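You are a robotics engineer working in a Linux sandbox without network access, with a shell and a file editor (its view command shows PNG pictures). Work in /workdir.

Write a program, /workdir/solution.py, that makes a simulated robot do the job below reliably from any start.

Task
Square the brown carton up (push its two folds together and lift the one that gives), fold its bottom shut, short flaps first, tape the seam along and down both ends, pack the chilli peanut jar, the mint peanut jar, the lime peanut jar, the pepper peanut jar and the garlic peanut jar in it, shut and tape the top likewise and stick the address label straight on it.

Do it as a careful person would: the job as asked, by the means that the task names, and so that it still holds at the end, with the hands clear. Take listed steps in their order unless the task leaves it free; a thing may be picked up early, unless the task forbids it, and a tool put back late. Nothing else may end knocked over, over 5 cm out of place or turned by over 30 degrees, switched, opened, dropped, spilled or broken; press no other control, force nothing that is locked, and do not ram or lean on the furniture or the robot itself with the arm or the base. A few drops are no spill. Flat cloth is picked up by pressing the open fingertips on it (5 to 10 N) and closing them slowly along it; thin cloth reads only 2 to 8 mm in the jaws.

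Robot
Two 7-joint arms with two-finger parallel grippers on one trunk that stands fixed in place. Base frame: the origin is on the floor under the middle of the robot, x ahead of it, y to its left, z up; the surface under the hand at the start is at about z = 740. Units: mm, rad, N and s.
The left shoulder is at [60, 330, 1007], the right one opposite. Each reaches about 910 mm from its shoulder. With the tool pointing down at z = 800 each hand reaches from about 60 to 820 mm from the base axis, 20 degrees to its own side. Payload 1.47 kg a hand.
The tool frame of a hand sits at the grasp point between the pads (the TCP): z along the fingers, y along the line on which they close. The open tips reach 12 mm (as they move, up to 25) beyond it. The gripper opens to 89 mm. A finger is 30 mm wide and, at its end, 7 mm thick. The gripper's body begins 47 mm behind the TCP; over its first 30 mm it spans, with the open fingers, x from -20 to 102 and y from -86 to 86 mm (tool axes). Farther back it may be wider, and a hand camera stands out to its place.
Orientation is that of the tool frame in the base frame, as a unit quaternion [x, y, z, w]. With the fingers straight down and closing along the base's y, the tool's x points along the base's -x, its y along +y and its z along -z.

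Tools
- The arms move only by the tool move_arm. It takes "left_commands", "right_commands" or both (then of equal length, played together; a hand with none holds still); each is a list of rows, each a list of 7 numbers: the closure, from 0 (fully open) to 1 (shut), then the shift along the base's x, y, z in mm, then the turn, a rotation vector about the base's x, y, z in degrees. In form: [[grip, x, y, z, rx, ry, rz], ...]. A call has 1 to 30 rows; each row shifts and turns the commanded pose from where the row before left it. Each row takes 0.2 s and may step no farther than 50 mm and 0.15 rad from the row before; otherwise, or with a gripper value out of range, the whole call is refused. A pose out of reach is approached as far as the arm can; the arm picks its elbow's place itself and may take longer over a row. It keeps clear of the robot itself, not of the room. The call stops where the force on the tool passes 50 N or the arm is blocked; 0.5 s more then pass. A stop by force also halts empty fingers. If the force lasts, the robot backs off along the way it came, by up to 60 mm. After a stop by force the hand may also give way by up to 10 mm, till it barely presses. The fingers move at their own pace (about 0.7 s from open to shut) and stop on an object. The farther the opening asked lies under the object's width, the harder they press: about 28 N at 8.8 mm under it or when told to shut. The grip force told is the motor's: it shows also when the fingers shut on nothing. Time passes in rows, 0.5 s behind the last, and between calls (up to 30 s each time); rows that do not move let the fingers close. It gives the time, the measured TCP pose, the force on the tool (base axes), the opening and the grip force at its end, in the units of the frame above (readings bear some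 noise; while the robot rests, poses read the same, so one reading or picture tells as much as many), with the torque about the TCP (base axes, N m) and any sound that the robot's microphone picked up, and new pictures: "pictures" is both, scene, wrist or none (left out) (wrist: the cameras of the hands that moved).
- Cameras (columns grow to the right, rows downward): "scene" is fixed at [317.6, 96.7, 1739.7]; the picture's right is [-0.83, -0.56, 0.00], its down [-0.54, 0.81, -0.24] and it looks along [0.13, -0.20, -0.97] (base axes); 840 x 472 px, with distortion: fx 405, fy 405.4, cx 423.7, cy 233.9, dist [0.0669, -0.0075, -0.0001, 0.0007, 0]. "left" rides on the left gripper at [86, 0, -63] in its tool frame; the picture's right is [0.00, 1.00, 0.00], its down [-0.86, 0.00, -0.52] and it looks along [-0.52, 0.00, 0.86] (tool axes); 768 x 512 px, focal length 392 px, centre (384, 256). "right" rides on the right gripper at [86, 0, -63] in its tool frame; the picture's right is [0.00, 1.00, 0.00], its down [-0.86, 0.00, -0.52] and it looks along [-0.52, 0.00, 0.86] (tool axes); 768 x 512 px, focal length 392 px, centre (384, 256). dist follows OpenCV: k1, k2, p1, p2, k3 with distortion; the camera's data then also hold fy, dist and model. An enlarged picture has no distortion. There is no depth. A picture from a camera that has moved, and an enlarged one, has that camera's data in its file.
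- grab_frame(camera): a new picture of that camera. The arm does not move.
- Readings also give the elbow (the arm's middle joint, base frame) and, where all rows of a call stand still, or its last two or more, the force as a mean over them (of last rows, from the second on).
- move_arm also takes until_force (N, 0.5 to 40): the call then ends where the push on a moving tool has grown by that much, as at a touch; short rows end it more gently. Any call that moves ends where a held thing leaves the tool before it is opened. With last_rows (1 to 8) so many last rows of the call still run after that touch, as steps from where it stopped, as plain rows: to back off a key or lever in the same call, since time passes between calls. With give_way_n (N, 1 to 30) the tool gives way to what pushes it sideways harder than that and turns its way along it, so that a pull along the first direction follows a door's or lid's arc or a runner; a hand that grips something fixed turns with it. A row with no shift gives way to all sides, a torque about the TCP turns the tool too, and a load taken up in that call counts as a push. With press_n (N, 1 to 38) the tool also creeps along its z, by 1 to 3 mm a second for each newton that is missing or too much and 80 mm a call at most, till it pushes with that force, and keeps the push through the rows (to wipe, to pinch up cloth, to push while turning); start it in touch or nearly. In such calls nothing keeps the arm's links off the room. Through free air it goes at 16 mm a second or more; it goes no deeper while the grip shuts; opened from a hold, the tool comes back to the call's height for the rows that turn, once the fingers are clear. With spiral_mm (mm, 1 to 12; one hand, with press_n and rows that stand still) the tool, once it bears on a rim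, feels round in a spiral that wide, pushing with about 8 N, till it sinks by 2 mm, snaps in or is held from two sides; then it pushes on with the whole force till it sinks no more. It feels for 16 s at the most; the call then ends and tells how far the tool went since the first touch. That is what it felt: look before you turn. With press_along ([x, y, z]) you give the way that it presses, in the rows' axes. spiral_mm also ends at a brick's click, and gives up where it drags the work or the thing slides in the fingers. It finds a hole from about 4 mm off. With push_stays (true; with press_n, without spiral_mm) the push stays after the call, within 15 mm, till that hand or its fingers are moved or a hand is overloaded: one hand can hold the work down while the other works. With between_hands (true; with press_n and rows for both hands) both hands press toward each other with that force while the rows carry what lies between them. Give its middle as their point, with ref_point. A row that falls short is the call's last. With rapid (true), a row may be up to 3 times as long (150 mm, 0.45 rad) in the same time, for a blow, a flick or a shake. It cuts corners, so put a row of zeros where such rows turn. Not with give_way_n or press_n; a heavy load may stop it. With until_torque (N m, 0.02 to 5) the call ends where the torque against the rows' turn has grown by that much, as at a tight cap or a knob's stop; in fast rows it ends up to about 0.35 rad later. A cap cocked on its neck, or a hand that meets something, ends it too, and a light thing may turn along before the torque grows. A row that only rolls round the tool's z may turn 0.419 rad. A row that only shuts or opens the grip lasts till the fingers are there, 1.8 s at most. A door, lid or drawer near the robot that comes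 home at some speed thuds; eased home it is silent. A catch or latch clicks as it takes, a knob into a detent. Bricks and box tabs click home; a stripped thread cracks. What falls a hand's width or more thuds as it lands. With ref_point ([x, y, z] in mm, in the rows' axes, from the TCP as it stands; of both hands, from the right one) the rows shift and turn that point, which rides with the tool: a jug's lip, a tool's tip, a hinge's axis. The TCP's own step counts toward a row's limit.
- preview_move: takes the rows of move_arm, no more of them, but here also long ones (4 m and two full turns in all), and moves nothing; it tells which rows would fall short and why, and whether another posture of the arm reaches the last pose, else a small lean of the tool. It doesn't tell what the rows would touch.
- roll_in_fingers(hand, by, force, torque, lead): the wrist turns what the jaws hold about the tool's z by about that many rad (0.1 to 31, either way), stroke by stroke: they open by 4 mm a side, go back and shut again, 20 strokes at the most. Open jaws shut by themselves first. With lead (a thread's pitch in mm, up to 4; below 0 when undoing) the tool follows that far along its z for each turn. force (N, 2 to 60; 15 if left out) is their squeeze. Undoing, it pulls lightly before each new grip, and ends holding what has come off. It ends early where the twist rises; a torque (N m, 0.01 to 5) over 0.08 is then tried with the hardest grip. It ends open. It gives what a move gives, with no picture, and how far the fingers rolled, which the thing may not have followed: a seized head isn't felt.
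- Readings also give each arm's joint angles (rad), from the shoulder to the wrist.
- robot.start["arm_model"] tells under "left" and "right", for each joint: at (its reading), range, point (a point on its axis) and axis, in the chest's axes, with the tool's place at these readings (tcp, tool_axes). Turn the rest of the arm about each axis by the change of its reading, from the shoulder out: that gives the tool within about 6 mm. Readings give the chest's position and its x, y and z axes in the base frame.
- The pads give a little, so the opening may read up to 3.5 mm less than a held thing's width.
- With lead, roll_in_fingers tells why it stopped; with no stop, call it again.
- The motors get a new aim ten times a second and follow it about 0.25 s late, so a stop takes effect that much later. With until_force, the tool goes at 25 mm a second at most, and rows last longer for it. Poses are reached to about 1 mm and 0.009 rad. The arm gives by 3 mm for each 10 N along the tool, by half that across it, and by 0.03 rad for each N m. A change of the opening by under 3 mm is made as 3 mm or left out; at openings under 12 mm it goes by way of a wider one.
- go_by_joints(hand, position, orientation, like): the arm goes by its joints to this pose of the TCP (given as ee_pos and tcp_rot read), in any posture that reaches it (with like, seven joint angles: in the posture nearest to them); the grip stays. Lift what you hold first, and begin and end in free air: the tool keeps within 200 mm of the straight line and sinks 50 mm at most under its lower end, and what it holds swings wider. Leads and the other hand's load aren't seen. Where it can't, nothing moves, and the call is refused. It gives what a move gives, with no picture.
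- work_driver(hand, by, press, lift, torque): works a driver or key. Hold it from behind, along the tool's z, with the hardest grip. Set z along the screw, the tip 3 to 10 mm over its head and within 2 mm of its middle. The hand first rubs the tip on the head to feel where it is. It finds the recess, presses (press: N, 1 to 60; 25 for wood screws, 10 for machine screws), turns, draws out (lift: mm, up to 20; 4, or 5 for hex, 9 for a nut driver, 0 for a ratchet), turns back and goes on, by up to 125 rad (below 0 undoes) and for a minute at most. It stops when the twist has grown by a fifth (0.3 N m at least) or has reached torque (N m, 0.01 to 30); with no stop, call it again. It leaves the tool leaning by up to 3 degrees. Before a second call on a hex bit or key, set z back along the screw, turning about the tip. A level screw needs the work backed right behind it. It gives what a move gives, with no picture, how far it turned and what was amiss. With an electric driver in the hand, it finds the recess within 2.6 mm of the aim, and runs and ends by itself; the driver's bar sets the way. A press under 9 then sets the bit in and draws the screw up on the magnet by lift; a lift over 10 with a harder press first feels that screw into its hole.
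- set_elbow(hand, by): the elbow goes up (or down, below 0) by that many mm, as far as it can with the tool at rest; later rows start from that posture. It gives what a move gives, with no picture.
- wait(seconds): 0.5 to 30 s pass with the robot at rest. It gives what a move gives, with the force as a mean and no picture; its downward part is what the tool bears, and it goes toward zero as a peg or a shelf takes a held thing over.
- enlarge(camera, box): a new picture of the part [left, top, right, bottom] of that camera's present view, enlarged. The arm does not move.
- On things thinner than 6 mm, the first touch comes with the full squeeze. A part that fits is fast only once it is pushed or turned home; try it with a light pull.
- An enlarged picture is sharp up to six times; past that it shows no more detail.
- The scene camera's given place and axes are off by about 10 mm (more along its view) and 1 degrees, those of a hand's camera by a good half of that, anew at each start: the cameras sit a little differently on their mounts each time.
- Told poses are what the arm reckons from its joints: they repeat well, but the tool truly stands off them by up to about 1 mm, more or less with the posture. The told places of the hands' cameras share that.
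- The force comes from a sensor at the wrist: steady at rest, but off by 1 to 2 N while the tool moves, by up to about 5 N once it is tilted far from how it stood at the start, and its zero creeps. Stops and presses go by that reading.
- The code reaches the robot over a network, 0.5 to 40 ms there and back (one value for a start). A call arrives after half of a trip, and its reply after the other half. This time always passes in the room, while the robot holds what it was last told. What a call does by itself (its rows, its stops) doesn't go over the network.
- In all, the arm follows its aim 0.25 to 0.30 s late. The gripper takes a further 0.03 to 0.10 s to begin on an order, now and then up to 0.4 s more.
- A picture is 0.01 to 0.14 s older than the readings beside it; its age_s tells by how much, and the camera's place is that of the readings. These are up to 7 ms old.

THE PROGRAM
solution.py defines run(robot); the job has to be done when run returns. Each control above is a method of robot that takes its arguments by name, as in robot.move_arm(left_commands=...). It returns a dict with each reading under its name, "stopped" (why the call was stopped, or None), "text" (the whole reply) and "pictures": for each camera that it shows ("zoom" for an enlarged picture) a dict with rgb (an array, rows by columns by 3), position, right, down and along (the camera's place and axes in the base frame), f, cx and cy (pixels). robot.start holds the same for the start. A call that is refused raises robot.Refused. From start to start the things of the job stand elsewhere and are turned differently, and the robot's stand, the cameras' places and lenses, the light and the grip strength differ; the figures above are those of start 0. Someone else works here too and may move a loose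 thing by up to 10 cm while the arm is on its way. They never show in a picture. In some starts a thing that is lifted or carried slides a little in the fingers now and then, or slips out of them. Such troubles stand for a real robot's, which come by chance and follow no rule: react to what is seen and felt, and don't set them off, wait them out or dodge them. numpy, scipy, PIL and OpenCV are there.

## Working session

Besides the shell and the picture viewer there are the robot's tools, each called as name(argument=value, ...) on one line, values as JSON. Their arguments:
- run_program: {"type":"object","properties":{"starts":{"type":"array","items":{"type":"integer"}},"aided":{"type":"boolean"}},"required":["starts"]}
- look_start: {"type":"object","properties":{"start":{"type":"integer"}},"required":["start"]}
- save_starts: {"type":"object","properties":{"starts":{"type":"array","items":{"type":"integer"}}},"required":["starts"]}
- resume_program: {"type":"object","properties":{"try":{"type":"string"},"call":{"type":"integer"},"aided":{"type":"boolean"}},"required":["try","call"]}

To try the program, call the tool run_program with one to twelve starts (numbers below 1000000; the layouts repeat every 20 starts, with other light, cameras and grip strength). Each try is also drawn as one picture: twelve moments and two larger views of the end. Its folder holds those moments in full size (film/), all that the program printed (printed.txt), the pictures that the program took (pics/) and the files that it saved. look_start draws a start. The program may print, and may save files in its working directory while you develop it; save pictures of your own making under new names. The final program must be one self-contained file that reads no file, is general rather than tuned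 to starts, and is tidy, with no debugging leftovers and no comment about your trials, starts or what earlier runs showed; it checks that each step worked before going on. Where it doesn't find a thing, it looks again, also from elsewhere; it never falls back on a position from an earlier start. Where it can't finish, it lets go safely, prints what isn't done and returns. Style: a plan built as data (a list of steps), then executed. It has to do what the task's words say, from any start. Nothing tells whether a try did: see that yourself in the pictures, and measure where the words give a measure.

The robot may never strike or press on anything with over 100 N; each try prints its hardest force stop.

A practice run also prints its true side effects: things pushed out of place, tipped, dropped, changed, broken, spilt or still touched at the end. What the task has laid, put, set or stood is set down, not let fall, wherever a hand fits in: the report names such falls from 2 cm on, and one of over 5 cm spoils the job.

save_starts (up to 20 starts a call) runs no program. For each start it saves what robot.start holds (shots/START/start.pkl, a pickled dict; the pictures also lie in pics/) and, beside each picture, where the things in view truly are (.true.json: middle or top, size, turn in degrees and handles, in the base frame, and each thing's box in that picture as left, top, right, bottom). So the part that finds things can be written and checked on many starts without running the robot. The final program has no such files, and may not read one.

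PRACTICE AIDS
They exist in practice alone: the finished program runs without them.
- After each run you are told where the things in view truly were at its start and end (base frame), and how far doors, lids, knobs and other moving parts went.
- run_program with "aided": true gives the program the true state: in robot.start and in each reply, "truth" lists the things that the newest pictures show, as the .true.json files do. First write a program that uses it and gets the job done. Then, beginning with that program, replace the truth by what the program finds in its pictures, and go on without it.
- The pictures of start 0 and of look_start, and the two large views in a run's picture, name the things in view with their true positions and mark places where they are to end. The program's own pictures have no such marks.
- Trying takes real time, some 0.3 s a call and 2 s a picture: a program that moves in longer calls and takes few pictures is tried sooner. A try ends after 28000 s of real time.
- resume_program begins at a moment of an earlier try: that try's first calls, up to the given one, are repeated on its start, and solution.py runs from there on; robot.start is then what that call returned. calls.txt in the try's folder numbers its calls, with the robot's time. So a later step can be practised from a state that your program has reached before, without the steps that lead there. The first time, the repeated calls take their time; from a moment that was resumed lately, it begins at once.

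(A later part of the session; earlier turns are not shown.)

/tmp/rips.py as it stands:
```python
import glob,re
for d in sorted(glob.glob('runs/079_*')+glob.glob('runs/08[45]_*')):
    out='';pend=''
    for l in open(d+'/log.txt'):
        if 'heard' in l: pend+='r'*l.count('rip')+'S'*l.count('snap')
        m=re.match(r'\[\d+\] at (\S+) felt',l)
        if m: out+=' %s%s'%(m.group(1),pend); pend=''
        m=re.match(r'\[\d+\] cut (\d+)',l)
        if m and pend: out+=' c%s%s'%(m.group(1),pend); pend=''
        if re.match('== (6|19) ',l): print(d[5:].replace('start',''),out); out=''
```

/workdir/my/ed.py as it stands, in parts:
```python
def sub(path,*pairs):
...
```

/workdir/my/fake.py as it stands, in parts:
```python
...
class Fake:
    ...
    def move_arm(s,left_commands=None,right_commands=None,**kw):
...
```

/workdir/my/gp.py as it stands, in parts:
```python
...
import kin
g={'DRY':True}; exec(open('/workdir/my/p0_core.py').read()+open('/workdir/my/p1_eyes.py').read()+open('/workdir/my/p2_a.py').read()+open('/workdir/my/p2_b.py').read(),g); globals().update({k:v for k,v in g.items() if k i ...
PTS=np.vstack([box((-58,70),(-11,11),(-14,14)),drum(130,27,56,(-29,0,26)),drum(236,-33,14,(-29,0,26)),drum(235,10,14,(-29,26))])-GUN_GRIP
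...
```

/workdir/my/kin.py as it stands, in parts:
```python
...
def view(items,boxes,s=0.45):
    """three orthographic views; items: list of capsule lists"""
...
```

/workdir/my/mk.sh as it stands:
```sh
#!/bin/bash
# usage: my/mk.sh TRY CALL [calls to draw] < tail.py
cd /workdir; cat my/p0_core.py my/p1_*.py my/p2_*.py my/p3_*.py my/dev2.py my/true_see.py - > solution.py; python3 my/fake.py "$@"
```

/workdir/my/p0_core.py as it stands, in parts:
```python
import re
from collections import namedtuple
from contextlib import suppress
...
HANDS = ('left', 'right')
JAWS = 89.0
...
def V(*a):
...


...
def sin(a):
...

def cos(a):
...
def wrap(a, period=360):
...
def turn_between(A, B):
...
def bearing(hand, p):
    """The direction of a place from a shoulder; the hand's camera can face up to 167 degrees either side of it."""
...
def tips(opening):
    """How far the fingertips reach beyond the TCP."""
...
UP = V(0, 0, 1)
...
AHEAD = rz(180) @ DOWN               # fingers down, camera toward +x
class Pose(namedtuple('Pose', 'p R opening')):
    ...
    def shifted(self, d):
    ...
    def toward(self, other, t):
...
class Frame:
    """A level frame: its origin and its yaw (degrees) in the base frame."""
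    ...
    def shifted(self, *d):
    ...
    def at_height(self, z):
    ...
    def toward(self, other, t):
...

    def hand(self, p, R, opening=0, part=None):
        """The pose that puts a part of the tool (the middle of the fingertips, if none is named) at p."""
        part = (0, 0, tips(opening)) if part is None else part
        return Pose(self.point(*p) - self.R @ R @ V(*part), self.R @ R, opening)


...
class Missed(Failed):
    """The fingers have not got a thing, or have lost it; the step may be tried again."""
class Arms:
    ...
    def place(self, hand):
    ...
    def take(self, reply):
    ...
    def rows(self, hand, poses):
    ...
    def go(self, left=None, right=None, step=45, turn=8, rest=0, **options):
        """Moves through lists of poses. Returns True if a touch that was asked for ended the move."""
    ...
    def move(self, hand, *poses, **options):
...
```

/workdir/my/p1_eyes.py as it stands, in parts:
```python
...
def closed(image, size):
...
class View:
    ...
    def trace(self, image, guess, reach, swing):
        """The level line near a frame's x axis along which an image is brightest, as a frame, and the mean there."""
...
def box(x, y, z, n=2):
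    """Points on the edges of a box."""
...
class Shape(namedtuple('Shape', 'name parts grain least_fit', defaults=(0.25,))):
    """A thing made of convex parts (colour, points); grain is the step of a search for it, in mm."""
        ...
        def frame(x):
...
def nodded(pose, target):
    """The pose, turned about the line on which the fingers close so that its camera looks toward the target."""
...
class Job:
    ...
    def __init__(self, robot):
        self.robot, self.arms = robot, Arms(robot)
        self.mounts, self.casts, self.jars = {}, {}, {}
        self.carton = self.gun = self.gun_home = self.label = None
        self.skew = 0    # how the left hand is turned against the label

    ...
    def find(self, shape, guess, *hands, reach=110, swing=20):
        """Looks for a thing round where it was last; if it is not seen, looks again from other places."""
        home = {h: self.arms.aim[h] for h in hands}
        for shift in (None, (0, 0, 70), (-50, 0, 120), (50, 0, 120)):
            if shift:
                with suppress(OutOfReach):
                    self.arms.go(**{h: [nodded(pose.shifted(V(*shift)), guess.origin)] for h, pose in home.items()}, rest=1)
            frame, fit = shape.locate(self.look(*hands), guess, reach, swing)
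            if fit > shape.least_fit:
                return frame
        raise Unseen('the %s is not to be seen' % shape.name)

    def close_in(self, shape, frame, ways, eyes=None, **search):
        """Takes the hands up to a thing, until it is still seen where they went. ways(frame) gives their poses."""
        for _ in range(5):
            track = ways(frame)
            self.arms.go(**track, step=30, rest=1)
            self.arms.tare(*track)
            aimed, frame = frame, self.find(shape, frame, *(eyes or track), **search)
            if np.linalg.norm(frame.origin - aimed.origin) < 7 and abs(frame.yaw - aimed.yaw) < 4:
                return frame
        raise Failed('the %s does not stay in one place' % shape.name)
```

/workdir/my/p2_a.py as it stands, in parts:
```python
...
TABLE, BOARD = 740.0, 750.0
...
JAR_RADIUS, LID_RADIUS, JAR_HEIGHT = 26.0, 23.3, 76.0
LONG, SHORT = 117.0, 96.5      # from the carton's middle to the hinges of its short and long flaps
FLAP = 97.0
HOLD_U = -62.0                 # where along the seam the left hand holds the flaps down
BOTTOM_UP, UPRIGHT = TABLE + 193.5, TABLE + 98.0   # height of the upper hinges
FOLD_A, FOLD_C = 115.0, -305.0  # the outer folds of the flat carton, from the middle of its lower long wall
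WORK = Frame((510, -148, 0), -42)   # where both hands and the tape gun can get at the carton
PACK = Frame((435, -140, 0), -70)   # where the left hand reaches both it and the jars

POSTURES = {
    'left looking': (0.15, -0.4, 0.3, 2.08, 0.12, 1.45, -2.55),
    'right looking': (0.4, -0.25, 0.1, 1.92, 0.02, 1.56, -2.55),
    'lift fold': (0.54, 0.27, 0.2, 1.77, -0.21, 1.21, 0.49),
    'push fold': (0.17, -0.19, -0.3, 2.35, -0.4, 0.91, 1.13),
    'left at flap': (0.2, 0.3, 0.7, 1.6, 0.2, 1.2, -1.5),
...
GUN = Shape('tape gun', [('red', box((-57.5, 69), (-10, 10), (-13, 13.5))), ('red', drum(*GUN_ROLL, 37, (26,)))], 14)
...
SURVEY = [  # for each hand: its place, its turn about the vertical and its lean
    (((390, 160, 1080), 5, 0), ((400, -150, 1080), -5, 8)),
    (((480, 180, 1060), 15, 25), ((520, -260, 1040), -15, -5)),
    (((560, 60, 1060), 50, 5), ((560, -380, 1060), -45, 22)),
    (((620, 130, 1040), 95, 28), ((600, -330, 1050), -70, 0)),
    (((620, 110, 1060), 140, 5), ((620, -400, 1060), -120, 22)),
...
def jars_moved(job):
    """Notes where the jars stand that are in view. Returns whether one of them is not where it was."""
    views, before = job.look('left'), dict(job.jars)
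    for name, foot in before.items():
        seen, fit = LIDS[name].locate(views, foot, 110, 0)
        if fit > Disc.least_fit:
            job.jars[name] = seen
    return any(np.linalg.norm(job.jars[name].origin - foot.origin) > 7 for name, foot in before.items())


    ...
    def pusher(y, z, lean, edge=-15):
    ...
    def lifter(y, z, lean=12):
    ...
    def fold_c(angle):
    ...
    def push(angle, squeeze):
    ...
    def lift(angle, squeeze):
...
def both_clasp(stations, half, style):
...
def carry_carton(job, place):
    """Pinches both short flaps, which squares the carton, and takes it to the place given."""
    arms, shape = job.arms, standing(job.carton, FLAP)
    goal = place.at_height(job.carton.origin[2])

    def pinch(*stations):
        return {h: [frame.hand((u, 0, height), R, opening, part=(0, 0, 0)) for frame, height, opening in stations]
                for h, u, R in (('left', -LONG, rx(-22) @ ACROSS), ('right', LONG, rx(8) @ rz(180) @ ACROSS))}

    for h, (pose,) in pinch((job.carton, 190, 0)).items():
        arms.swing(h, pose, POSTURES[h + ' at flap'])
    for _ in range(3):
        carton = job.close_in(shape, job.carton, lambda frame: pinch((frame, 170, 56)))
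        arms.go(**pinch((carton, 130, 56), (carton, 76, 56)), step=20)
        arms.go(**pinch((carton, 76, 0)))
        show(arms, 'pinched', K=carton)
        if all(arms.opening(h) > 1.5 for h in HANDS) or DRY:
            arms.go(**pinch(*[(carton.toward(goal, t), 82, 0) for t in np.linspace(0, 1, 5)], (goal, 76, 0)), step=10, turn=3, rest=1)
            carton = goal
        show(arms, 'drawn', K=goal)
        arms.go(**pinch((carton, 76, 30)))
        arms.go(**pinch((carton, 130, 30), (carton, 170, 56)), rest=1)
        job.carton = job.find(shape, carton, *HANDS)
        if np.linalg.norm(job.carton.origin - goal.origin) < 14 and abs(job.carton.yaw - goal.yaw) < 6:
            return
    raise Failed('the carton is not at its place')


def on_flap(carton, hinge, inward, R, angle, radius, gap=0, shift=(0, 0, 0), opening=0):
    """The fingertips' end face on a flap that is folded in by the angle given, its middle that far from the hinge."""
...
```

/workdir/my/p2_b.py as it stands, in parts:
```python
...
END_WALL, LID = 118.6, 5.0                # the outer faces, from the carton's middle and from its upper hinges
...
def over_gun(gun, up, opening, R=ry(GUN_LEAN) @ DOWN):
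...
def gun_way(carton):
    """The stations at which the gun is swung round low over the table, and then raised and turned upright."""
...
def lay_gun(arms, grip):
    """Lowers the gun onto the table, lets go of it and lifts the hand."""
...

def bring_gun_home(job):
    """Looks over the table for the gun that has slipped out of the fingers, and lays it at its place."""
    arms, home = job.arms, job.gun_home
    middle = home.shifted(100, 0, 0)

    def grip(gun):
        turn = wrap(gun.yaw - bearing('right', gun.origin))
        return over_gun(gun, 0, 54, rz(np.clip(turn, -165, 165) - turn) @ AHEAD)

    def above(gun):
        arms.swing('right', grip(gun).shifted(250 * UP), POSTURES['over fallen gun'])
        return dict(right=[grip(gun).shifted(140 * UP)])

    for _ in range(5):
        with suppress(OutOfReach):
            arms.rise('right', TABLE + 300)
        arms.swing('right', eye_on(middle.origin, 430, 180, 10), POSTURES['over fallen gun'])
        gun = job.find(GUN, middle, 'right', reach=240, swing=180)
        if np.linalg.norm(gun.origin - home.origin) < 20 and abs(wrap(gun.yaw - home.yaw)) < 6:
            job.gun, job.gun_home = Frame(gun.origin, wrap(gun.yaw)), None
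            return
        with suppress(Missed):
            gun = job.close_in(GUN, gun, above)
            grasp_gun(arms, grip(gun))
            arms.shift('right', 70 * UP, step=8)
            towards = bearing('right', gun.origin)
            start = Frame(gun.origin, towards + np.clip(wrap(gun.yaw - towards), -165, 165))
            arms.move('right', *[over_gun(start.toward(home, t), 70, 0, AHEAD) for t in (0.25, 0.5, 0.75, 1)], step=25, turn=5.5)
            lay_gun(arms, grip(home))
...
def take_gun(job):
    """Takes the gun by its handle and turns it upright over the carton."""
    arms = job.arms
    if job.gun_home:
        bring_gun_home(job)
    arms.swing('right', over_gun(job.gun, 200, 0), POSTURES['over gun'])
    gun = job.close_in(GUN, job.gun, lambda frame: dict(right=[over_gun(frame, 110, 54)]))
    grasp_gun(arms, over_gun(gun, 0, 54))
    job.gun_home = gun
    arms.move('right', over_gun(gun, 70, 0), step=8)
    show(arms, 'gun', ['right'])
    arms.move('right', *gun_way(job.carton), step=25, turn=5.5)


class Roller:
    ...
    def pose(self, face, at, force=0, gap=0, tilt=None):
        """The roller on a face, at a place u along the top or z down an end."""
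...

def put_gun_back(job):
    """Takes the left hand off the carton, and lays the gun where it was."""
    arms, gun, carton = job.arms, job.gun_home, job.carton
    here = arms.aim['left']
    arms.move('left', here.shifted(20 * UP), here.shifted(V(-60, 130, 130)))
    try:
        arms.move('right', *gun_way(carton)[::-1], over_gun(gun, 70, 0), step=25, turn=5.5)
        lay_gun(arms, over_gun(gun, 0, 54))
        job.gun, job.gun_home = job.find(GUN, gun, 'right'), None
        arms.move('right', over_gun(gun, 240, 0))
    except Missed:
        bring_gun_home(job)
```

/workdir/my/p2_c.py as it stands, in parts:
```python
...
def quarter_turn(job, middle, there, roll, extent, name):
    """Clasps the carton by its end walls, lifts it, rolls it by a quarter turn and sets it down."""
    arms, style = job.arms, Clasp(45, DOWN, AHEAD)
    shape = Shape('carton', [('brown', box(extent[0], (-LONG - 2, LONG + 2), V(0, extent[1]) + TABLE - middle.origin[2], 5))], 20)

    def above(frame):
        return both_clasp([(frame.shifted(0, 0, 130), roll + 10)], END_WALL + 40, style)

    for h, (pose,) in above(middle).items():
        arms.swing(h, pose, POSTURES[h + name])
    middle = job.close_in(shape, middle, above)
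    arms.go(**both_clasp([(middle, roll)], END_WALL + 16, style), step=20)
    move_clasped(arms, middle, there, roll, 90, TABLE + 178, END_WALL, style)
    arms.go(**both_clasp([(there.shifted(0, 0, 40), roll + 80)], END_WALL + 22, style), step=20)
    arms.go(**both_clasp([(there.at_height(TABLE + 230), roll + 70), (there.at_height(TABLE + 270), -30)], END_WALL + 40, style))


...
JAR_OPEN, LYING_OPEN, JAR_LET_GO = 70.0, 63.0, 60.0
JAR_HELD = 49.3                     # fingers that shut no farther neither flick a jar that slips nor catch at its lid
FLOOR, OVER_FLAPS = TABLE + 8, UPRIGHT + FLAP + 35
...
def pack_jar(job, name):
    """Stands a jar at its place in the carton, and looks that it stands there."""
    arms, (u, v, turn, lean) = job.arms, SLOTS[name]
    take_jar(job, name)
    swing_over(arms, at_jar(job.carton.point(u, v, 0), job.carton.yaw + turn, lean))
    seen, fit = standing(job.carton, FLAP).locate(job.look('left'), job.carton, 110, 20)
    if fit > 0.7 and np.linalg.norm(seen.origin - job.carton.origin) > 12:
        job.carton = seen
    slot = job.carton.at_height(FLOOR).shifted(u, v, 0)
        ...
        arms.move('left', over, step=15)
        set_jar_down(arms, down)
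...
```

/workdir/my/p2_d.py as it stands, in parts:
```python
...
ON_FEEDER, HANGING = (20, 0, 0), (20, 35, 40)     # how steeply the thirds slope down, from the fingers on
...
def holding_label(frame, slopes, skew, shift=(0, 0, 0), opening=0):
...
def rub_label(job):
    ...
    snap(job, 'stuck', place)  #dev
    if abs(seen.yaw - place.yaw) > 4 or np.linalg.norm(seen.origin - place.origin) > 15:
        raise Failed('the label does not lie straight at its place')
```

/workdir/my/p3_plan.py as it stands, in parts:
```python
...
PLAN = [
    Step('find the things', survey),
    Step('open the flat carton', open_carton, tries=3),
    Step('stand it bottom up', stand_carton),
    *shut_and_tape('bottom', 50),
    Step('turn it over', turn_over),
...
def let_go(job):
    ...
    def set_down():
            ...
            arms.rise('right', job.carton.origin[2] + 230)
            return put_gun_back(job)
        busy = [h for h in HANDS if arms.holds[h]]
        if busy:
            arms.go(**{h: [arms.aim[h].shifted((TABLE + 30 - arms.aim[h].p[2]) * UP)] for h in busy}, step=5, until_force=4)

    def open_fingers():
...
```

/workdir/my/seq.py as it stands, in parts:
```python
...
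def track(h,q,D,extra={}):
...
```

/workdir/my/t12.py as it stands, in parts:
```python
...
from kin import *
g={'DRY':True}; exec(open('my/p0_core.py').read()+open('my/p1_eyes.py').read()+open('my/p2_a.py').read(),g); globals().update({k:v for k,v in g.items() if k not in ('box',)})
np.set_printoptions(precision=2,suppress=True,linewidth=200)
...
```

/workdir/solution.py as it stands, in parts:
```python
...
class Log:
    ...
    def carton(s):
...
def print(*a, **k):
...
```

```bash
cd /workdir && grep -vE "heard: rip|\] at |see roller" runs/086_start21/log.txt | cut -c1-200 | sed -n '7,200p'; sed -i 's/runs\/08\[45\]_\*/runs\/08[6-9]_*/; s/glob.glob(.runs\/079_\*.)+//' /tmp/rips.py; python3 /tmp/rips.py; grep -h "^== 7" runs/084_*/log.txt | sed 's/.*\] \[/[/'; grep -h -B1 -A3 "lane\|pepper" runs/084_start21/log.txt | head -30 | cut -c1-150
```

```text
[15] right off l p[-67.9  -2.1  28.8] F[-6.5  1.7 15.6] w0.0 r p[  79.  -152.3  173.8] F[-0.2  0.3 -0.7] w0.0
   seam [-0.  -2.   3.5] -2.5 0.352
== 4 fold its bottom shut 17 t 186 [0.35, 0.24, 0.53, 1.88, -0.22, 0.79, -1.31] [-0.0, -0.33, -0.18, 2.05, 0.42, 1.36, 2.01]
[21] see tape gun [ 381.2 -545.5  769. ] -6.5 fit 0.90 moved 3 err [-3.8  0.1  0. ] -0.5 0.7s
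[25] gun r p[ 425.6 -550.3  838.5] F[ 0.2 -0.  -3.9] w22.0
== 5 take the tape gun 27 t 210 [0.35, 0.24, 0.53, 1.88, -0.22, 0.79, -1.31] [-0.16, 0.42, -0.24, 1.35, 1.19, 1.44, -1.1]
   roller 0.95 aside 2.4 longer 2.5
The strip does not lie in one piece along the seam.
   [39 move_arm] heard: snap
   roller 0.87 aside -0.6 longer 4.1
[66] cut 47 r p[-252.    -0.4  119.3] F[-3.4  0.4 -0.1] w22.4
[67] cut 44 r p[-242.6   -0.4  125.7] F[-4.2  0.1  0.5] w22.4
   [68 move_arm] heard: snap
[68] cut 41 r p[-234.1   -0.2  132.2] F[-5.1  0.1  1. ] w22.4
   seam [-0.  -2.   3.5] 0.25 0.01
The strip does not lie in one piece along the seam.
   roller 0.98 aside -3.9 longer -1.4
[108] cut 47 r p[-249.4   -0.3  119.5] F[-3.4  0.  -0.4] w22.4
[109] cut 44 r p[-240.4   -0.2  125.7] F[-4.3  0.3  0.4] w22.4
   [110 move_arm] heard: snap
[110] cut 41 r p[-231.6    0.   132.4] F[-5.   0.8  0.5] w22.4
   seam [-0.  -2.   3.5] 1.0 0.011
== 6 tape its bottom 117 t 391 [0.07, 0.76, 0.63, 1.22, 0.3, 1.42, -1.83] [0.23, 0.51, -0.82, 1.35, 1.43, 1.61, -1.14]
[121] gun down r p[ 424.9 -551.7  771.5] F[-0.7  0.   4. ] w22.0
[124] see tape gun [ 393.9 -548.2  769. ] -6.7 fit 0.89 moved 13 err [-4.2  0.3  0. ] 0.3 1.3s
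== 7 put the tape gun back 125 t 411 [-0.29, 0.3, 0.67, 1.52, 0.49, 1.68, -1.97] [1.31, 0.92, -2.24, 2.48, 1.26, 1.23, 1.78]
086_21  -56 -25r -3r -56S -25r -3r 107r 80r 45r 0rr -45rr -78rr -107r -4 -4r -50r c41S -56 -25r -3r 107r 80r 45r 0rr -45rr -78rr -107r -4 -4r -50r c41S
[-0.21, -0.43, -0.38, 2.51, 0.29, 0.56, 2.34]
[-0.17, -0.4, -0.41, 2.49, 0.29, 0.56, 2.35]
[1.7, 0.65, -2.46, 2.52, 1.01, 0.91, 1.92]
[-0.34, -0.49, -0.26, 2.58, 0.25, 0.53, 2.48]
[-0.39, -0.48, -0.17, 2.59, 0.2, 0.48, 2.68]
[1.28, 1.0, -2.15, 2.46, 1.32, 1.18, 1.96]
[-0.34, -0.52, -0.33, 2.56, 0.35, 0.68, 2.16]
[-0.3, -0.54, -0.38, 2.57, 0.32, 0.66, 2.18]
[-0.31, -0.47, -0.34, 2.53, 0.34, 0.63, 2.22]
[-0.27, -0.47, -0.38, 2.52, 0.32, 0.64, 2.22]
[1.45, 0.86, -2.37, 2.53, 1.15, 1.21, 1.71]
[1.31, 0.96, -2.27, 2.51, 1.26, 1.31, 1.69]
[-0.32, -0.58, -0.21, 2.66, 0.14, 0.52, 2.71]
[-0.35, -0.58, -0.18, 2.66, 0.16, 0.51, 2.7]
[1.11, -0.66, -1.03, 2.22, 2.11, -0.95, 0.92]
[-0.83, -0.61, 0.37, 2.65, 0.5, 0.54, 2.7]
[-0.37, -0.47, -0.15, 2.59, 0.17, 0.48, 2.74]
[-0.31, -0.46, -0.21, 2.58, 0.12, 0.46, 2.78]
[-0.33, -0.3, -0.36, 2.38, 0.49, 0.71, 1.98]
[-0.07, -0.35, -0.61, 2.39, 0.34, 0.67, 2.09]
[7] see lime jar [478. 175. 750.] 0.0 fit 0.90 moved 48 err [0. 0. 0.] 0.0 0.8s
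[7] see pepper jar [510.  77. 750.] 0.0 fit 0.83 moved 73 err [1. 0. 0.] 0.0 0.7s
[7] see garlic jar [569. 161. 750.] 0.0 fit 0.83 moved 113 err [0. 0. 0.] 0.0 0.4s
== 0 find the things 7 t 14 [0.35, 0.38, 0.01, 1.31, 0.02, 1.37, -0.34] [0.02, 0.21, -0.33, 1.59, 0.45, 1.29, -1.46]
[14] see flat carton [ 506.2 -113.9  740. ] 2.2 fit 0.82 moved 2 err [0.4 3.1 0. ] -1.8 1.4s
--
[15] see lime jar [490. 155. 750.] 0.0 fit 0.35 moved 23 err [ 12. -20.   0.] 0.0 0.0s
[15] see pepper jar [539.  84. 750.] 0.0 fit 0.67 moved 30 err [ 1. -1.  0.] 0.0 0.0s
[15] see garlic jar [569. 159. 750.] 0.0 fit 0.23 moved 2 err [ 0. -2.  0.] 0.0 0.0s
   lane 20 [155.1  63.6 106.3  12.8  91.8]
[19] squeeze 7.0 l p[ 23.3 118.5  26.9] F[-0.1  8.2  2.4] w0.0 r p[  19.1 -312.8   29.6] F[ -1.  -10.6   2.7] w0.0
[20] squeeze 11.0 l p[ 23.8 118.4  26.9] F[-1.4 13.3  4.8] w0.0 r p[  18.7 -312.6   29.7] F[ -0.1 -15.8   3.4] w0.0
[21] squeeze 13.3 l p[ 24.3 118.6  26.5] F[-2.7 17.1  6.5] w0.0 r p[  18.3 -312.3   29.7] F[ -1.  -18.2   3.7] w0.0
--
[201] see lime jar [476. 176. 750.] 0.0 fit 0.78 moved 2 err [-2.  1.  0.] 0.0 0.0s
[201] see pepper jar [579. 118. 750.] 0.0 fit 0.34 moved 52 err [41. 33.  0.] 0.0 0.0s
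[201] see garlic jar [567. 162. 750.] 0.0 fit 0.90 moved 2 err [-2.  1.  0.] 0.0 0.0s
[204] lifted 18.2 l p[387.  190.5 818. ] F[-0.   0.1 -1.2] w52.1
[207] see carton [ 434.3 -136.6  838. ] -71.1 fit 0.92 moved 2 err [-3.6 -1.7  0. ] 0.9 0.7s
--
[220] see lime jar [479. 174. 750.] 0.0 fit 0.85 moved 4 err [ 1. -1.  0.] 0.0 0.0s
[220] see pepper jar [538.  84. 750.] 0.0 fit 0.39 moved 1 err [ 0. -1.  0.] 0.0 0.0s
[220] see garlic jar [457.  52. 750.] 0.0 fit 0.00 moved 156 err [-112. -109.    0.] 0.0 0.0s
[223] lifted 16.6 l p[419.6  91.3 818. ] F[ 0.2 -0.3 -1.3] w51.7
[226] see carton [ 436.1 -140.3  838. ] -71.3 fit 0.58 moved 4 err [ 0.5 -1.1  0. ] 0.7 0.9s
--
[239] see lime jar [477. 174. 750.] 0.0 fit 0.87 moved 0 err [-1. -1.  0.] 0.0 0.1s
[239] see pepper jar [537.  85. 750.] 0.0 fit 0.70 moved 2 err [-1.  0.  0.] 0.0 0.0s
[239] see garlic jar [567. 160. 750.] 0.0 fit 0.29 moved 2 err [-2. -1.  0.] 0.0 0.0s
[242] lifted 18.9 l p[477.  174.4 818.2] F[ 0.1  0.1 -0.8] w51.7
```

```bash
cd /workdir && python3 - <<'E'
exec(open('/workdir/my/ed.py').read())
sub('my/p2_b.py',
('''def bring_gun_home(job):
    """Looks over the table for the gun that has slipped out of the fingers, and lays it at its place."""''',
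'''def bring_gun_home(job):
    """Looks over the table for the gun that has slipped in the fingers or out of them, and lays it at its place."""'''),
('''        if np.linalg.norm(gun.origin - home.origin) < 20 and abs(wrap(gun.yaw - home.yaw)) < 6:
            job.gun, job.gun_home = Frame(gun.origin, wrap(gun.yaw)), None
''','''        if gun.near(home, 20, 6):
            job.gun = Frame(gun.origin, wrap(gun.yaw))
'''),
("    if job.gun_home:\n        bring_gun_home(job)","    if not job.gun:\n        bring_gun_home(job)"),
("    job.gun_home = gun\n","    job.gun, job.gun_home = None, job.gun_home or gun\n"),
('''    arms, gun, carton = job.arms, job.gun_home, job.carton
    here = arms.aim['left']
    arms.move('left', here.shifted(20 * UP), here.shifted(V(-60, 130, 130)))
    try:
        arms.move('right', *gun_way(carton)[::-1], over_gun(gun, 70, 0), step=25, turn=5.5)
        lay_gun(arms, over_gun(gun, 0, 54))
        job.gun, job.gun_home = job.find(GUN, gun, 'right'), None
        arms.move('right', over_gun(gun, 240, 0))
    except Missed:
        bring_gun_home(job)
''','''    arms, home, here = job.arms, job.gun_home, job.arms.aim['left']
    arms.move('left', here.shifted(20 * UP), here.shifted(V(-60, 130, 130)))
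    try:
        arms.move('right', *gun_way(job.carton)[::-1], over_gun(home, 70, 0), step=25, turn=5.5)
        lay_gun(arms, over_gun(home, 0, 54))
        job.gun = job.find(GUN, home, 'right')
        arms.move('right', over_gun(home, 240, 0))
        if not job.gun.near(home, 35, 12):
            raise Missed('the tape gun does not lie at its place')
    except Missed as trouble:
        print('Trying again: %s.' % trouble)
        bring_gun_home(job)
'''))
sub('my/p0_core.py',
('''    def hand(self, p, R''','''    def near(self, other, distance, turn=180):
        return np.linalg.norm(self.origin - other.origin) <= distance and abs(wrap(self.yaw - other.yaw)) <= turn

    def hand(self, p, R'''))
sub('my/p1_eyes.py',
("if np.linalg.norm(frame.origin - aimed.origin) < 7 and abs(frame.yaw - aimed.yaw) < 4:","if frame.near(aimed, 7, 4):"),
("        self.carton = self.gun = self.gun_home = self.label = None\n","        self.carton = self.label = None\n        self.gun = self.gun_home = None    # where the gun is known to lie, and where it belongs\n"),
("self.skew = 0    # how","self.skew = 0                      # how"))
sub('my/p2_a.py',
("return any(np.linalg.norm(job.jars[name].origin - foot.origin) > 7 for name, foot in before.items())","return not all(job.jars[name].near(foot, 7) for name, foot in before.items())"),
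("if np.linalg.norm(job.carton.origin - goal.origin) < 14 and abs(job.carton.yaw - goal.yaw) < 6:","if job.carton.near(goal, 14, 6):"))
sub('my/p2_c.py',("np.linalg.norm(seen.origin - job.carton.origin) > 12","not seen.near(job.carton, 12)"))
sub('my/p2_d.py',("if abs(seen.yaw - place.yaw) > 4 or np.linalg.norm(seen.origin - place.origin) > 15:","if not seen.near(place, 15, 4):"))
E
python3 my/final.py; awk 'length>120{print FILENAME":"FNR": "length}' my/p[0-3]_*.py | wc -l;  awk 'length>120 && !/#dev/{print FILENAME":"FNR": "$0}' my/p[0-3]_*.py; python3 -m pyflakes solution.py 2>&1 | head; python3 - <<'E'
import ast,re
s=open('/workdir/solution.py').read(); t=ast.parse(s)
names=set()
for n in ast.walk(t):
    if isinstance(n,(ast.FunctionDef,ast.ClassDef)): names.add(n.name)
    if isinstance(n,ast.Name) and isinstance(n.ctx,ast.Store): names.add(n.id)
    if isinstance(n,ast.alias): names.add(n.asname or n.name)
print('once:',[n for n in names if len(re.findall(r'\b%s\b'%re.escape(n),s))<2])
E
```

```text
1548 lines
32
my/p0_core.py:70:     boxes = [((-25, 25), (-52, 52), (-130, -47)), ((75, 110), (-20, 20), (-100, -58)), ((-55, -28), (-20, 20), (-120, -82))]
my/p0_core.py:197:         return [[float(x) for x in (np.clip(1 - b.opening / JAWS, 0, 1), *(b.p - a.p), *np.degrees(turn_between(a.R, b.R)))]
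my/p0_core.py:206:             self.take(self.robot.move_arm(**{h + '_commands': self.rows(h, t[:30]) for h, t in track.items()}, **options))
my/p1_eyes.py:32:         self.logs, self.maps = np.log(cv2.GaussianBlur(self.rgb.astype(np.float32), (0, 0), 0.8) + 6) - np.float32(cast), {}
my/p1_eyes.py:63:         """For each pixel: 1 where it has the colour, -1 where it has not. A 'mottled' colour takes in fine detail too."""
my/p1_eyes.py:254:                     self.arms.go(**{h: [nodded(pose.shifted(V(*shift)), guess.origin)] for h, pose in home.items()}, rest=1)
my/p2_a.py:51:     return Shape('carton', [('brown', box((-LONG - 2, LONG + 2), (-SHORT - 2, SHORT + 2), (TABLE - carton.origin[2], top), 5))], 20)
my/p2_a.py:57:     stations = [{h: Pose(V(*p), rz(yaw) @ ry(lean) @ DOWN, JAWS) for h, (p, yaw, lean) in zip(HANDS, pair)} for pair in SURVEY]
my/p2_a.py:72:         return frame if fit > shape.least_fit else job.find(shape, Frame(middle, 0), hand, reach=2 * reach, swing=2 * swing)
my/p2_a.py:97:     """How far from the middle of the folds to work, so that the left hand clears the jars and the right one the tape roll."""
my/p2_a.py:126:         return lifter(fold_c(angle) + 193 + arm * cos(angle), 3 + arm * sin(angle) - np.interp(angle, [0, 50, 70], [9, 7, 8]),
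my/p2_a.py:133:         return dict(left=[lifter(FOLD_A + 5, z + 0.5, 15) for z in heights], right=[pusher(FOLD_C - 12, z, 72) for z in heights])
my/p2_a.py:171:             arms.go(left=[lift(angle - 5, along), lift(angle, along)], right=[push(angle - 5, squeeze), push(angle, squeeze)],
my/p2_a.py:205:     return middle.hand((0, s * half, 0), ry(roll) @ rx(s * (style.droop - 90)) @ R, part=(0, s * 6.5 * -R[1, 1], tips(0)))
my/p2_a.py:272:             arms.go(**pinch(*[(carton.toward(goal, t), 82, 0) for t in np.linspace(0, 1, 5)], (goal, 76, 0)), step=10, turn=3, rest=1)
my/p2_a.py:287:     corner = min((R @ V(i * 15, j * 6.5, 0) for i in (1, -1) for j in (1, -1)), key=lambda p: p @ (normal - 0.05 * inward))
my/p2_a.py:297:     seam, darkness = view.trace(np.minimum(1 - grey / (closed(grey, 15) + 1), 0.4), carton.shifted(0, 0, 3.5), reach, swing)
my/p2_a.py:315:         return on_flap(carton, (HOLD_U - 10 * (1 - slide), SHORT, 3), (0, -1, 0), R, angle, 64, gap, (0, -32.5 * slide, up))
my/p2_b.py:77:             arms.move('right', *[over_gun(start.toward(home, t), 70, 0, AHEAD) for t in (0.25, 0.5, 0.75, 1)], step=25, turn=5.5)
my/p2_c.py:7:     shape = Shape('carton', [('brown', box(extent[0], (-LONG - 2, LONG + 2), V(0, extent[1]) + TABLE - middle.origin[2], 5))], 20)
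my/p2_c.py:18:     arms.go(**both_clasp([(there.at_height(TABLE + 230), roll + 70), (there.at_height(TABLE + 270), -30)], END_WALL + 40, style))
my/p2_c.py:51:     """How far a hand at a jar keeps from the other jars, the carton, the label feeder and the wall, as far as that matters."""
my/p2_c.py:63:     """Takes the left hand over a pose, high enough to carry a jar over the flaps; near the wall the elbow is drawn in."""
my/p2_c.py:68:     posture = POSTURES['over jars'] + V(0, 0, np.interp(y, (200, 320), (0, -0.5)), 0, 0, 0, np.radians(wrap(facing - bearing('left', pose.p))))
my/p2_c.py:101:     lid = V(*[(x, LID_RADIUS * sin(a), JAR_RADIUS + LID_RADIUS * cos(a)) for x in (-38, -23) for a in range(-60, 61, 15)])
my/p2_c.py:140:     """Looks over the board and the table for a jar that has fallen, and returns where it stands or has been stood up."""
my/p2_d.py:55:     arms.move('left', *[holding_label(label, ON_FEEDER, job.skew, shift, 36) for shift in ((-40, 0, 30), (-35, 0, 0))], step=15)
my/p3_plan.py:51:             arms.go(**{h: [arms.aim[h].shifted((TABLE + 30 - arms.aim[h].p[2]) * UP)] for h in busy}, step=5, until_force=4)
python3.13: No module named pyflakes
once: ['run']
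```

```bash
cd /workdir && python3 - <<'E'
exec(open('/workdir/my/ed.py').read())
sub('my/p0_core.py',
("((75, 110), (-20, 20), (-100, -58)), ((-55, -28)","((75, 110), (-20, 20), (-100, -58)),\n             ((-55, -28)"),
('''        return [[float(x) for x in (np.clip(1 - b.opening / JAWS, 0, 1), *(b.p - a.p), *np.degrees(turn_between(a.R, b.R)))]
''','''        return [np.r_[np.clip(1 - b.opening / JAWS, 0, 1), b.p - a.p, np.degrees(turn_between(a.R, b.R))].tolist()
'''),
('''            self.take(self.robot.move_arm(**{h + '_commands': self.rows(h, t[:30]) for h, t in track.items()}, **options))
''','''            commands = {h + '_commands': self.rows(h, poses[:30]) for h, poses in track.items()}
            self.take(self.robot.move_arm(**commands, **options))
'''),
("import re\n",'''"""Squares up a flat carton, tapes its bottom, packs five jars, tapes its top and labels it.

The job is the list PLAN at the end of this file. Lengths are in mm, forces in N and angles in degrees,
except for joint angles. In the standing carton's axes, u runs along the seam, away from the robot, and v to its left.
"""
import re
'''))
sub('my/p1_eyes.py',
('''        self.logs, self.maps = np.log(cv2.GaussianBlur(self.rgb.astype(np.float32), (0, 0), 0.8) + 6) - np.float32(cast), {}
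''','''        self.logs = np.log(cv2.GaussianBlur(self.rgb.astype(np.float32), (0, 0), 0.8) + 6) - np.float32(cast)
        self.maps = {}
'''),
("For each pixel: 1 where it has the colour, -1 where it has not. A 'mottled' colour takes in fine detail too.","For each pixel, 1 if it has the colour and -1 if not. A 'mottled' colour takes in fine detail too."),
('''                with suppress(OutOfReach):
                    self.arms.go(**{h: [nodded(pose.shifted(V(*shift)), guess.origin)] for h, pose in home.items()}, rest=1)
''','''                elsewhere = {h: [nodded(pose.shifted(V(*shift)), guess.origin)] for h, pose in home.items()}
                with suppress(OutOfReach):
                    self.arms.go(**elsewhere, rest=1)
'''))
sub('my/p2_a.py',
('''    return Shape('carton', [('brown', box((-LONG - 2, LONG + 2), (-SHORT - 2, SHORT + 2), (TABLE - carton.origin[2], top), 5))], 20)
''','''    body = box((-LONG - 2, LONG + 2), (-SHORT - 2, SHORT + 2), (TABLE - carton.origin[2], top), 5)
    return Shape('carton', [('brown', body)], 20)
'''),
("in zip(HANDS, pair)} for pair in SURVEY]","in zip(HANDS, pair)}\n                for pair in SURVEY]"),
('''        return frame if fit > shape.least_fit else job.find(shape, Frame(middle, 0), hand, reach=2 * reach, swing=2 * swing)
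''','''        if fit > shape.least_fit:
            return frame
        return job.find(shape, Frame(middle, 0), hand, reach=2 * reach, swing=2 * swing)
'''),
("How far from the middle of the folds to work, so that the left hand clears the jars and the right one the tape roll.","Where along the folds to work, so that the left hand clears the jars and the right one the tape roll."),
('''        return lifter(fold_c(angle) + 193 + arm * cos(angle), 3 + arm * sin(angle) - np.interp(angle, [0, 50, 70], [9, 7, 8]),
''','''        return lifter(fold_c(angle) + 193 + arm * cos(angle),
                      3 + arm * sin(angle) - np.interp(angle, [0, 50, 70], [9, 7, 8]),
'''),
("for z in heights], right=[pusher(FOLD_C - 12","for z in heights],\n                    right=[pusher(FOLD_C - 12"),
('''lift(angle, along)], right=[push(angle - 5, squeeze), push(angle, squeeze)],
                    step=10, rest=1)''','''lift(angle, along)],
                    right=[push(angle - 5, squeeze), push(angle, squeeze)], step=10, rest=1)'''),
("@ R, part=(0, s * 6.5 * -R[1, 1], tips(0)))","@ R,\n                       part=(0, s * 6.5 * -R[1, 1], tips(0)))"),
('''            arms.go(**pinch(*[(carton.toward(goal, t), 82, 0) for t in np.linspace(0, 1, 5)], (goal, 76, 0)), step=10, turn=3, rest=1)
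''','''            way = [(carton.toward(goal, t), 82, 0) for t in np.linspace(0, 1, 5)]
            arms.go(**pinch(*way, (goal, 76, 0)), step=10, turn=3, rest=1)
'''),
('''    corner = min((R @ V(i * 15, j * 6.5, 0) for i in (1, -1) for j in (1, -1)), key=lambda p: p @ (normal - 0.05 * inward))
''','''    corners = [R @ V(x, y, 0) for x in (15, -15) for y in (6.5, -6.5)]
    corner = min(corners, key=lambda p: p @ (normal - 0.05 * inward))
'''),
('''    seam, darkness = view.trace(np.minimum(1 - grey / (closed(grey, 15) + 1), 0.4), carton.shifted(0, 0, 3.5), reach, swing)
''','''    lines = np.minimum(1 - grey / (closed(grey, 15) + 1), 0.4)
    seam, darkness = view.trace(lines, carton.shifted(0, 0, 3.5), reach, swing)
'''),
('''        return on_flap(carton, (HOLD_U - 10 * (1 - slide), SHORT, 3), (0, -1, 0), R, angle, 64, gap, (0, -32.5 * slide, up))
''','''        hinge = HOLD_U - 10 * (1 - slide), SHORT, 3
        return on_flap(carton, hinge, (0, -1, 0), R, angle, 64, gap, (0, -32.5 * slide, up))
'''),
('''LONG, SHORT = 117.0, 96.5      # from the carton's middle to the hinges of its short and long flaps
FLAP = 97.0
HOLD_U = -62.0                 # where along the seam the left hand holds the flaps down
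BOTTOM_UP, UPRIGHT = TABLE + 193.5, TABLE + 98.0   # height of the upper hinges
FOLD_A, FOLD_C = 115.0, -305.0  # the outer folds of the flat carton, from the middle of its lower long wall
WORK = Frame((510, -148, 0), -42)   # where both hands and the tape gun can get at the carton
PACK = Frame((435, -140, 0), -70)   # where the left hand reaches both it and the jars

''','''LONG, SHORT = 117.0, 96.5            # from the carton's middle to the hinges of its short and long flaps
FLAP = 97.0                          # from a flap's hinge to its edge
HOLD_U = -62.0                       # where along the seam the left hand holds the flaps down
FOLD_A, FOLD_C = 115.0, -305.0       # the outer folds of the flat carton, from the middle of its lower long wall
WORK = Frame((510, -148, 0), -42)    # where both hands and the tape gun can get at the carton
PACK = Frame((435, -140, 0), -70)    # where the left hand reaches both it and the jars
BOTTOM_UP, UPRIGHT = TABLE + 193.5, TABLE + 98.0    # the height of its upper hinges

# Rough joint angles that tell the arm which of its postures to take for a pose.
'''))
sub('my/p2_b.py',
('''            arms.move('right', *[over_gun(start.toward(home, t), 70, 0, AHEAD) for t in (0.25, 0.5, 0.75, 1)], step=25, turn=5.5)
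''','''            way = [over_gun(start.toward(home, t), 70, 0, AHEAD) for t in (0.25, 0.5, 0.75, 1)]
            arms.move('right', *way, step=25, turn=5.5)
'''))
sub('my/p2_c.py',
('''    shape = Shape('carton', [('brown', box(extent[0], (-LONG - 2, LONG + 2), V(0, extent[1]) + TABLE - middle.origin[2], 5))], 20)
''','''    body = box(extent[0], (-LONG - 2, LONG + 2), V(0, extent[1]) + TABLE - middle.origin[2], 5)
'''),
("middle = job.close_in(shape, middle, above)","middle = job.close_in(Shape('carton', [('brown', body)], 20), middle, above)"),
('''    arms.go(**both_clasp([(there.at_height(TABLE + 230), roll + 70), (there.at_height(TABLE + 270), -30)], END_WALL + 40, style))
''','''    away = [(there.at_height(TABLE + 230), roll + 70), (there.at_height(TABLE + 270), -30)]
    arms.go(**both_clasp(away, END_WALL + 40, style))
'''),
("How far a hand at a jar keeps from the other jars, the carton, the label feeder and the wall, as far as that matters.","How far, up to 14 mm, a hand at a jar keeps from the other jars, the carton, the label feeder and the wall."),
("Takes the left hand over a pose, high enough to carry a jar over the flaps; near the wall the elbow is drawn in.","Takes the left hand over a pose, high enough for a jar to clear the flaps; near the wall the elbow draws in."),
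('''    posture = POSTURES['over jars'] + V(0, 0, np.interp(y, (200, 320), (0, -0.5)), 0, 0, 0, np.radians(wrap(facing - bearing('left', pose.p))))
''','''    elbow, roll = np.interp(y, (200, 320), (0, -0.5)), np.radians(wrap(facing - bearing('left', pose.p)))
    posture = POSTURES['over jars'] + V(0, 0, elbow, 0, 0, 0, roll)
'''),
("LID_RADIUS * cos(a)) for x in (-38, -23)","LID_RADIUS * cos(a))\n              for x in (-38, -23)"),
("Looks over the board and the table for a jar that has fallen, and returns where it stands or has been stood up.","Looks over the board and the table for a jar, stands it up if it has fallen, and returns where it stands."),
("# fingers that shut no farther neither flick a jar that slips nor catch at its lid","# the opening asked of fingers that hold a jar"))
sub('my/p2_d.py',
('''    arms.move('left', *[holding_label(label, ON_FEEDER, job.skew, shift, 36) for shift in ((-40, 0, 30), (-35, 0, 0))], step=15)
''','''    way = [holding_label(label, ON_FEEDER, job.skew, shift, 36) for shift in ((-40, 0, 30), (-35, 0, 0))]
    arms.move('left', *way, step=15)
'''))
sub('my/p3_plan.py',
('''        busy = [h for h in HANDS if arms.holds[h]]
        if busy:
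            arms.go(**{h: [arms.aim[h].shifted((TABLE + 30 - arms.aim[h].p[2]) * UP)] for h in busy}, step=5, until_force=4)
''','''        down = {h: [pose.shifted((TABLE + 30 - pose.p[2]) * UP)] for h, pose in arms.aim.items() if arms.holds[h]}
        arms.go(**down, step=5, until_force=4)
'''),
("            return put_gun_back(job)\n","            put_gun_back(job)\n"))
E
python3 my/final.py; awk 'length>120{print FNR": "$0}' solution.py; my/mk.sh 15 0 </dev/null | grep -v "link 8" | tail -3; python3 my/final.py; grep -n "print(\|FORCE\|DRY\|dev" solution.py; grep -n -A2 "^# -----" solution.py
```

```text
1573 lines
call 387: right self 13.88 row 2
call 402 swing left: sink -23
dry ok 449 calls 721 s {'left': array([-0. , -0. ,  0.4,  2.6, -0.9, -0.4,  2.2]), 'right': array([ 0.2, -0. ,  0.1,  2. , -0. ,  1.2,  1. ])}
1573 lines
1167:        print('The strip does not lie in one piece along the seam.')
1183:        print('Trying again: %s.' % trouble)
1536:            print('Trying again: %s.' % trouble)
1569:            print('Stopped: %s.' % trouble)
1571:            print('Not done: %s.' % '; '.join(later.goal for later in PLAN[k:]))
1573:    print('The carton is packed, taped and labelled.')
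17:# ---------------------------------------------------------------- geometry
18-
19-HANDS = ('left', 'right')
--
134:# ---------------------------------------------------------------- moving
135-
136-class Failed(Exception):
--
323:# ---------------------------------------------------------------- seeing
324-
325-# Each colour as margins that are all positive for it; from log red/green, log blue/green and log brightness.
--
595:# ---------------------------------------------------------------- the carton
596-
597-TABLE, BOARD = 740.0, 750.0
--
944:# ---------------------------------------------------------------- the tape gun
945-# The gun's own axes, from its handle: x toward the head, y toward the roll, z up as it lies.
946-
--
1187:# ---------------------------------------------------------------- turning over, packing
1188-
1189-
--
1386:# ---------------------------------------------------------------- the label
1387-# The label's own axes, from its middle: x along it, away from the end that overhangs the feeder.
1388-
--
1499:# ---------------------------------------------------------------- the plan
1500-
1501-Step = namedtuple('Step', 'goal action arguments tries', defaults=((), 1))
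```

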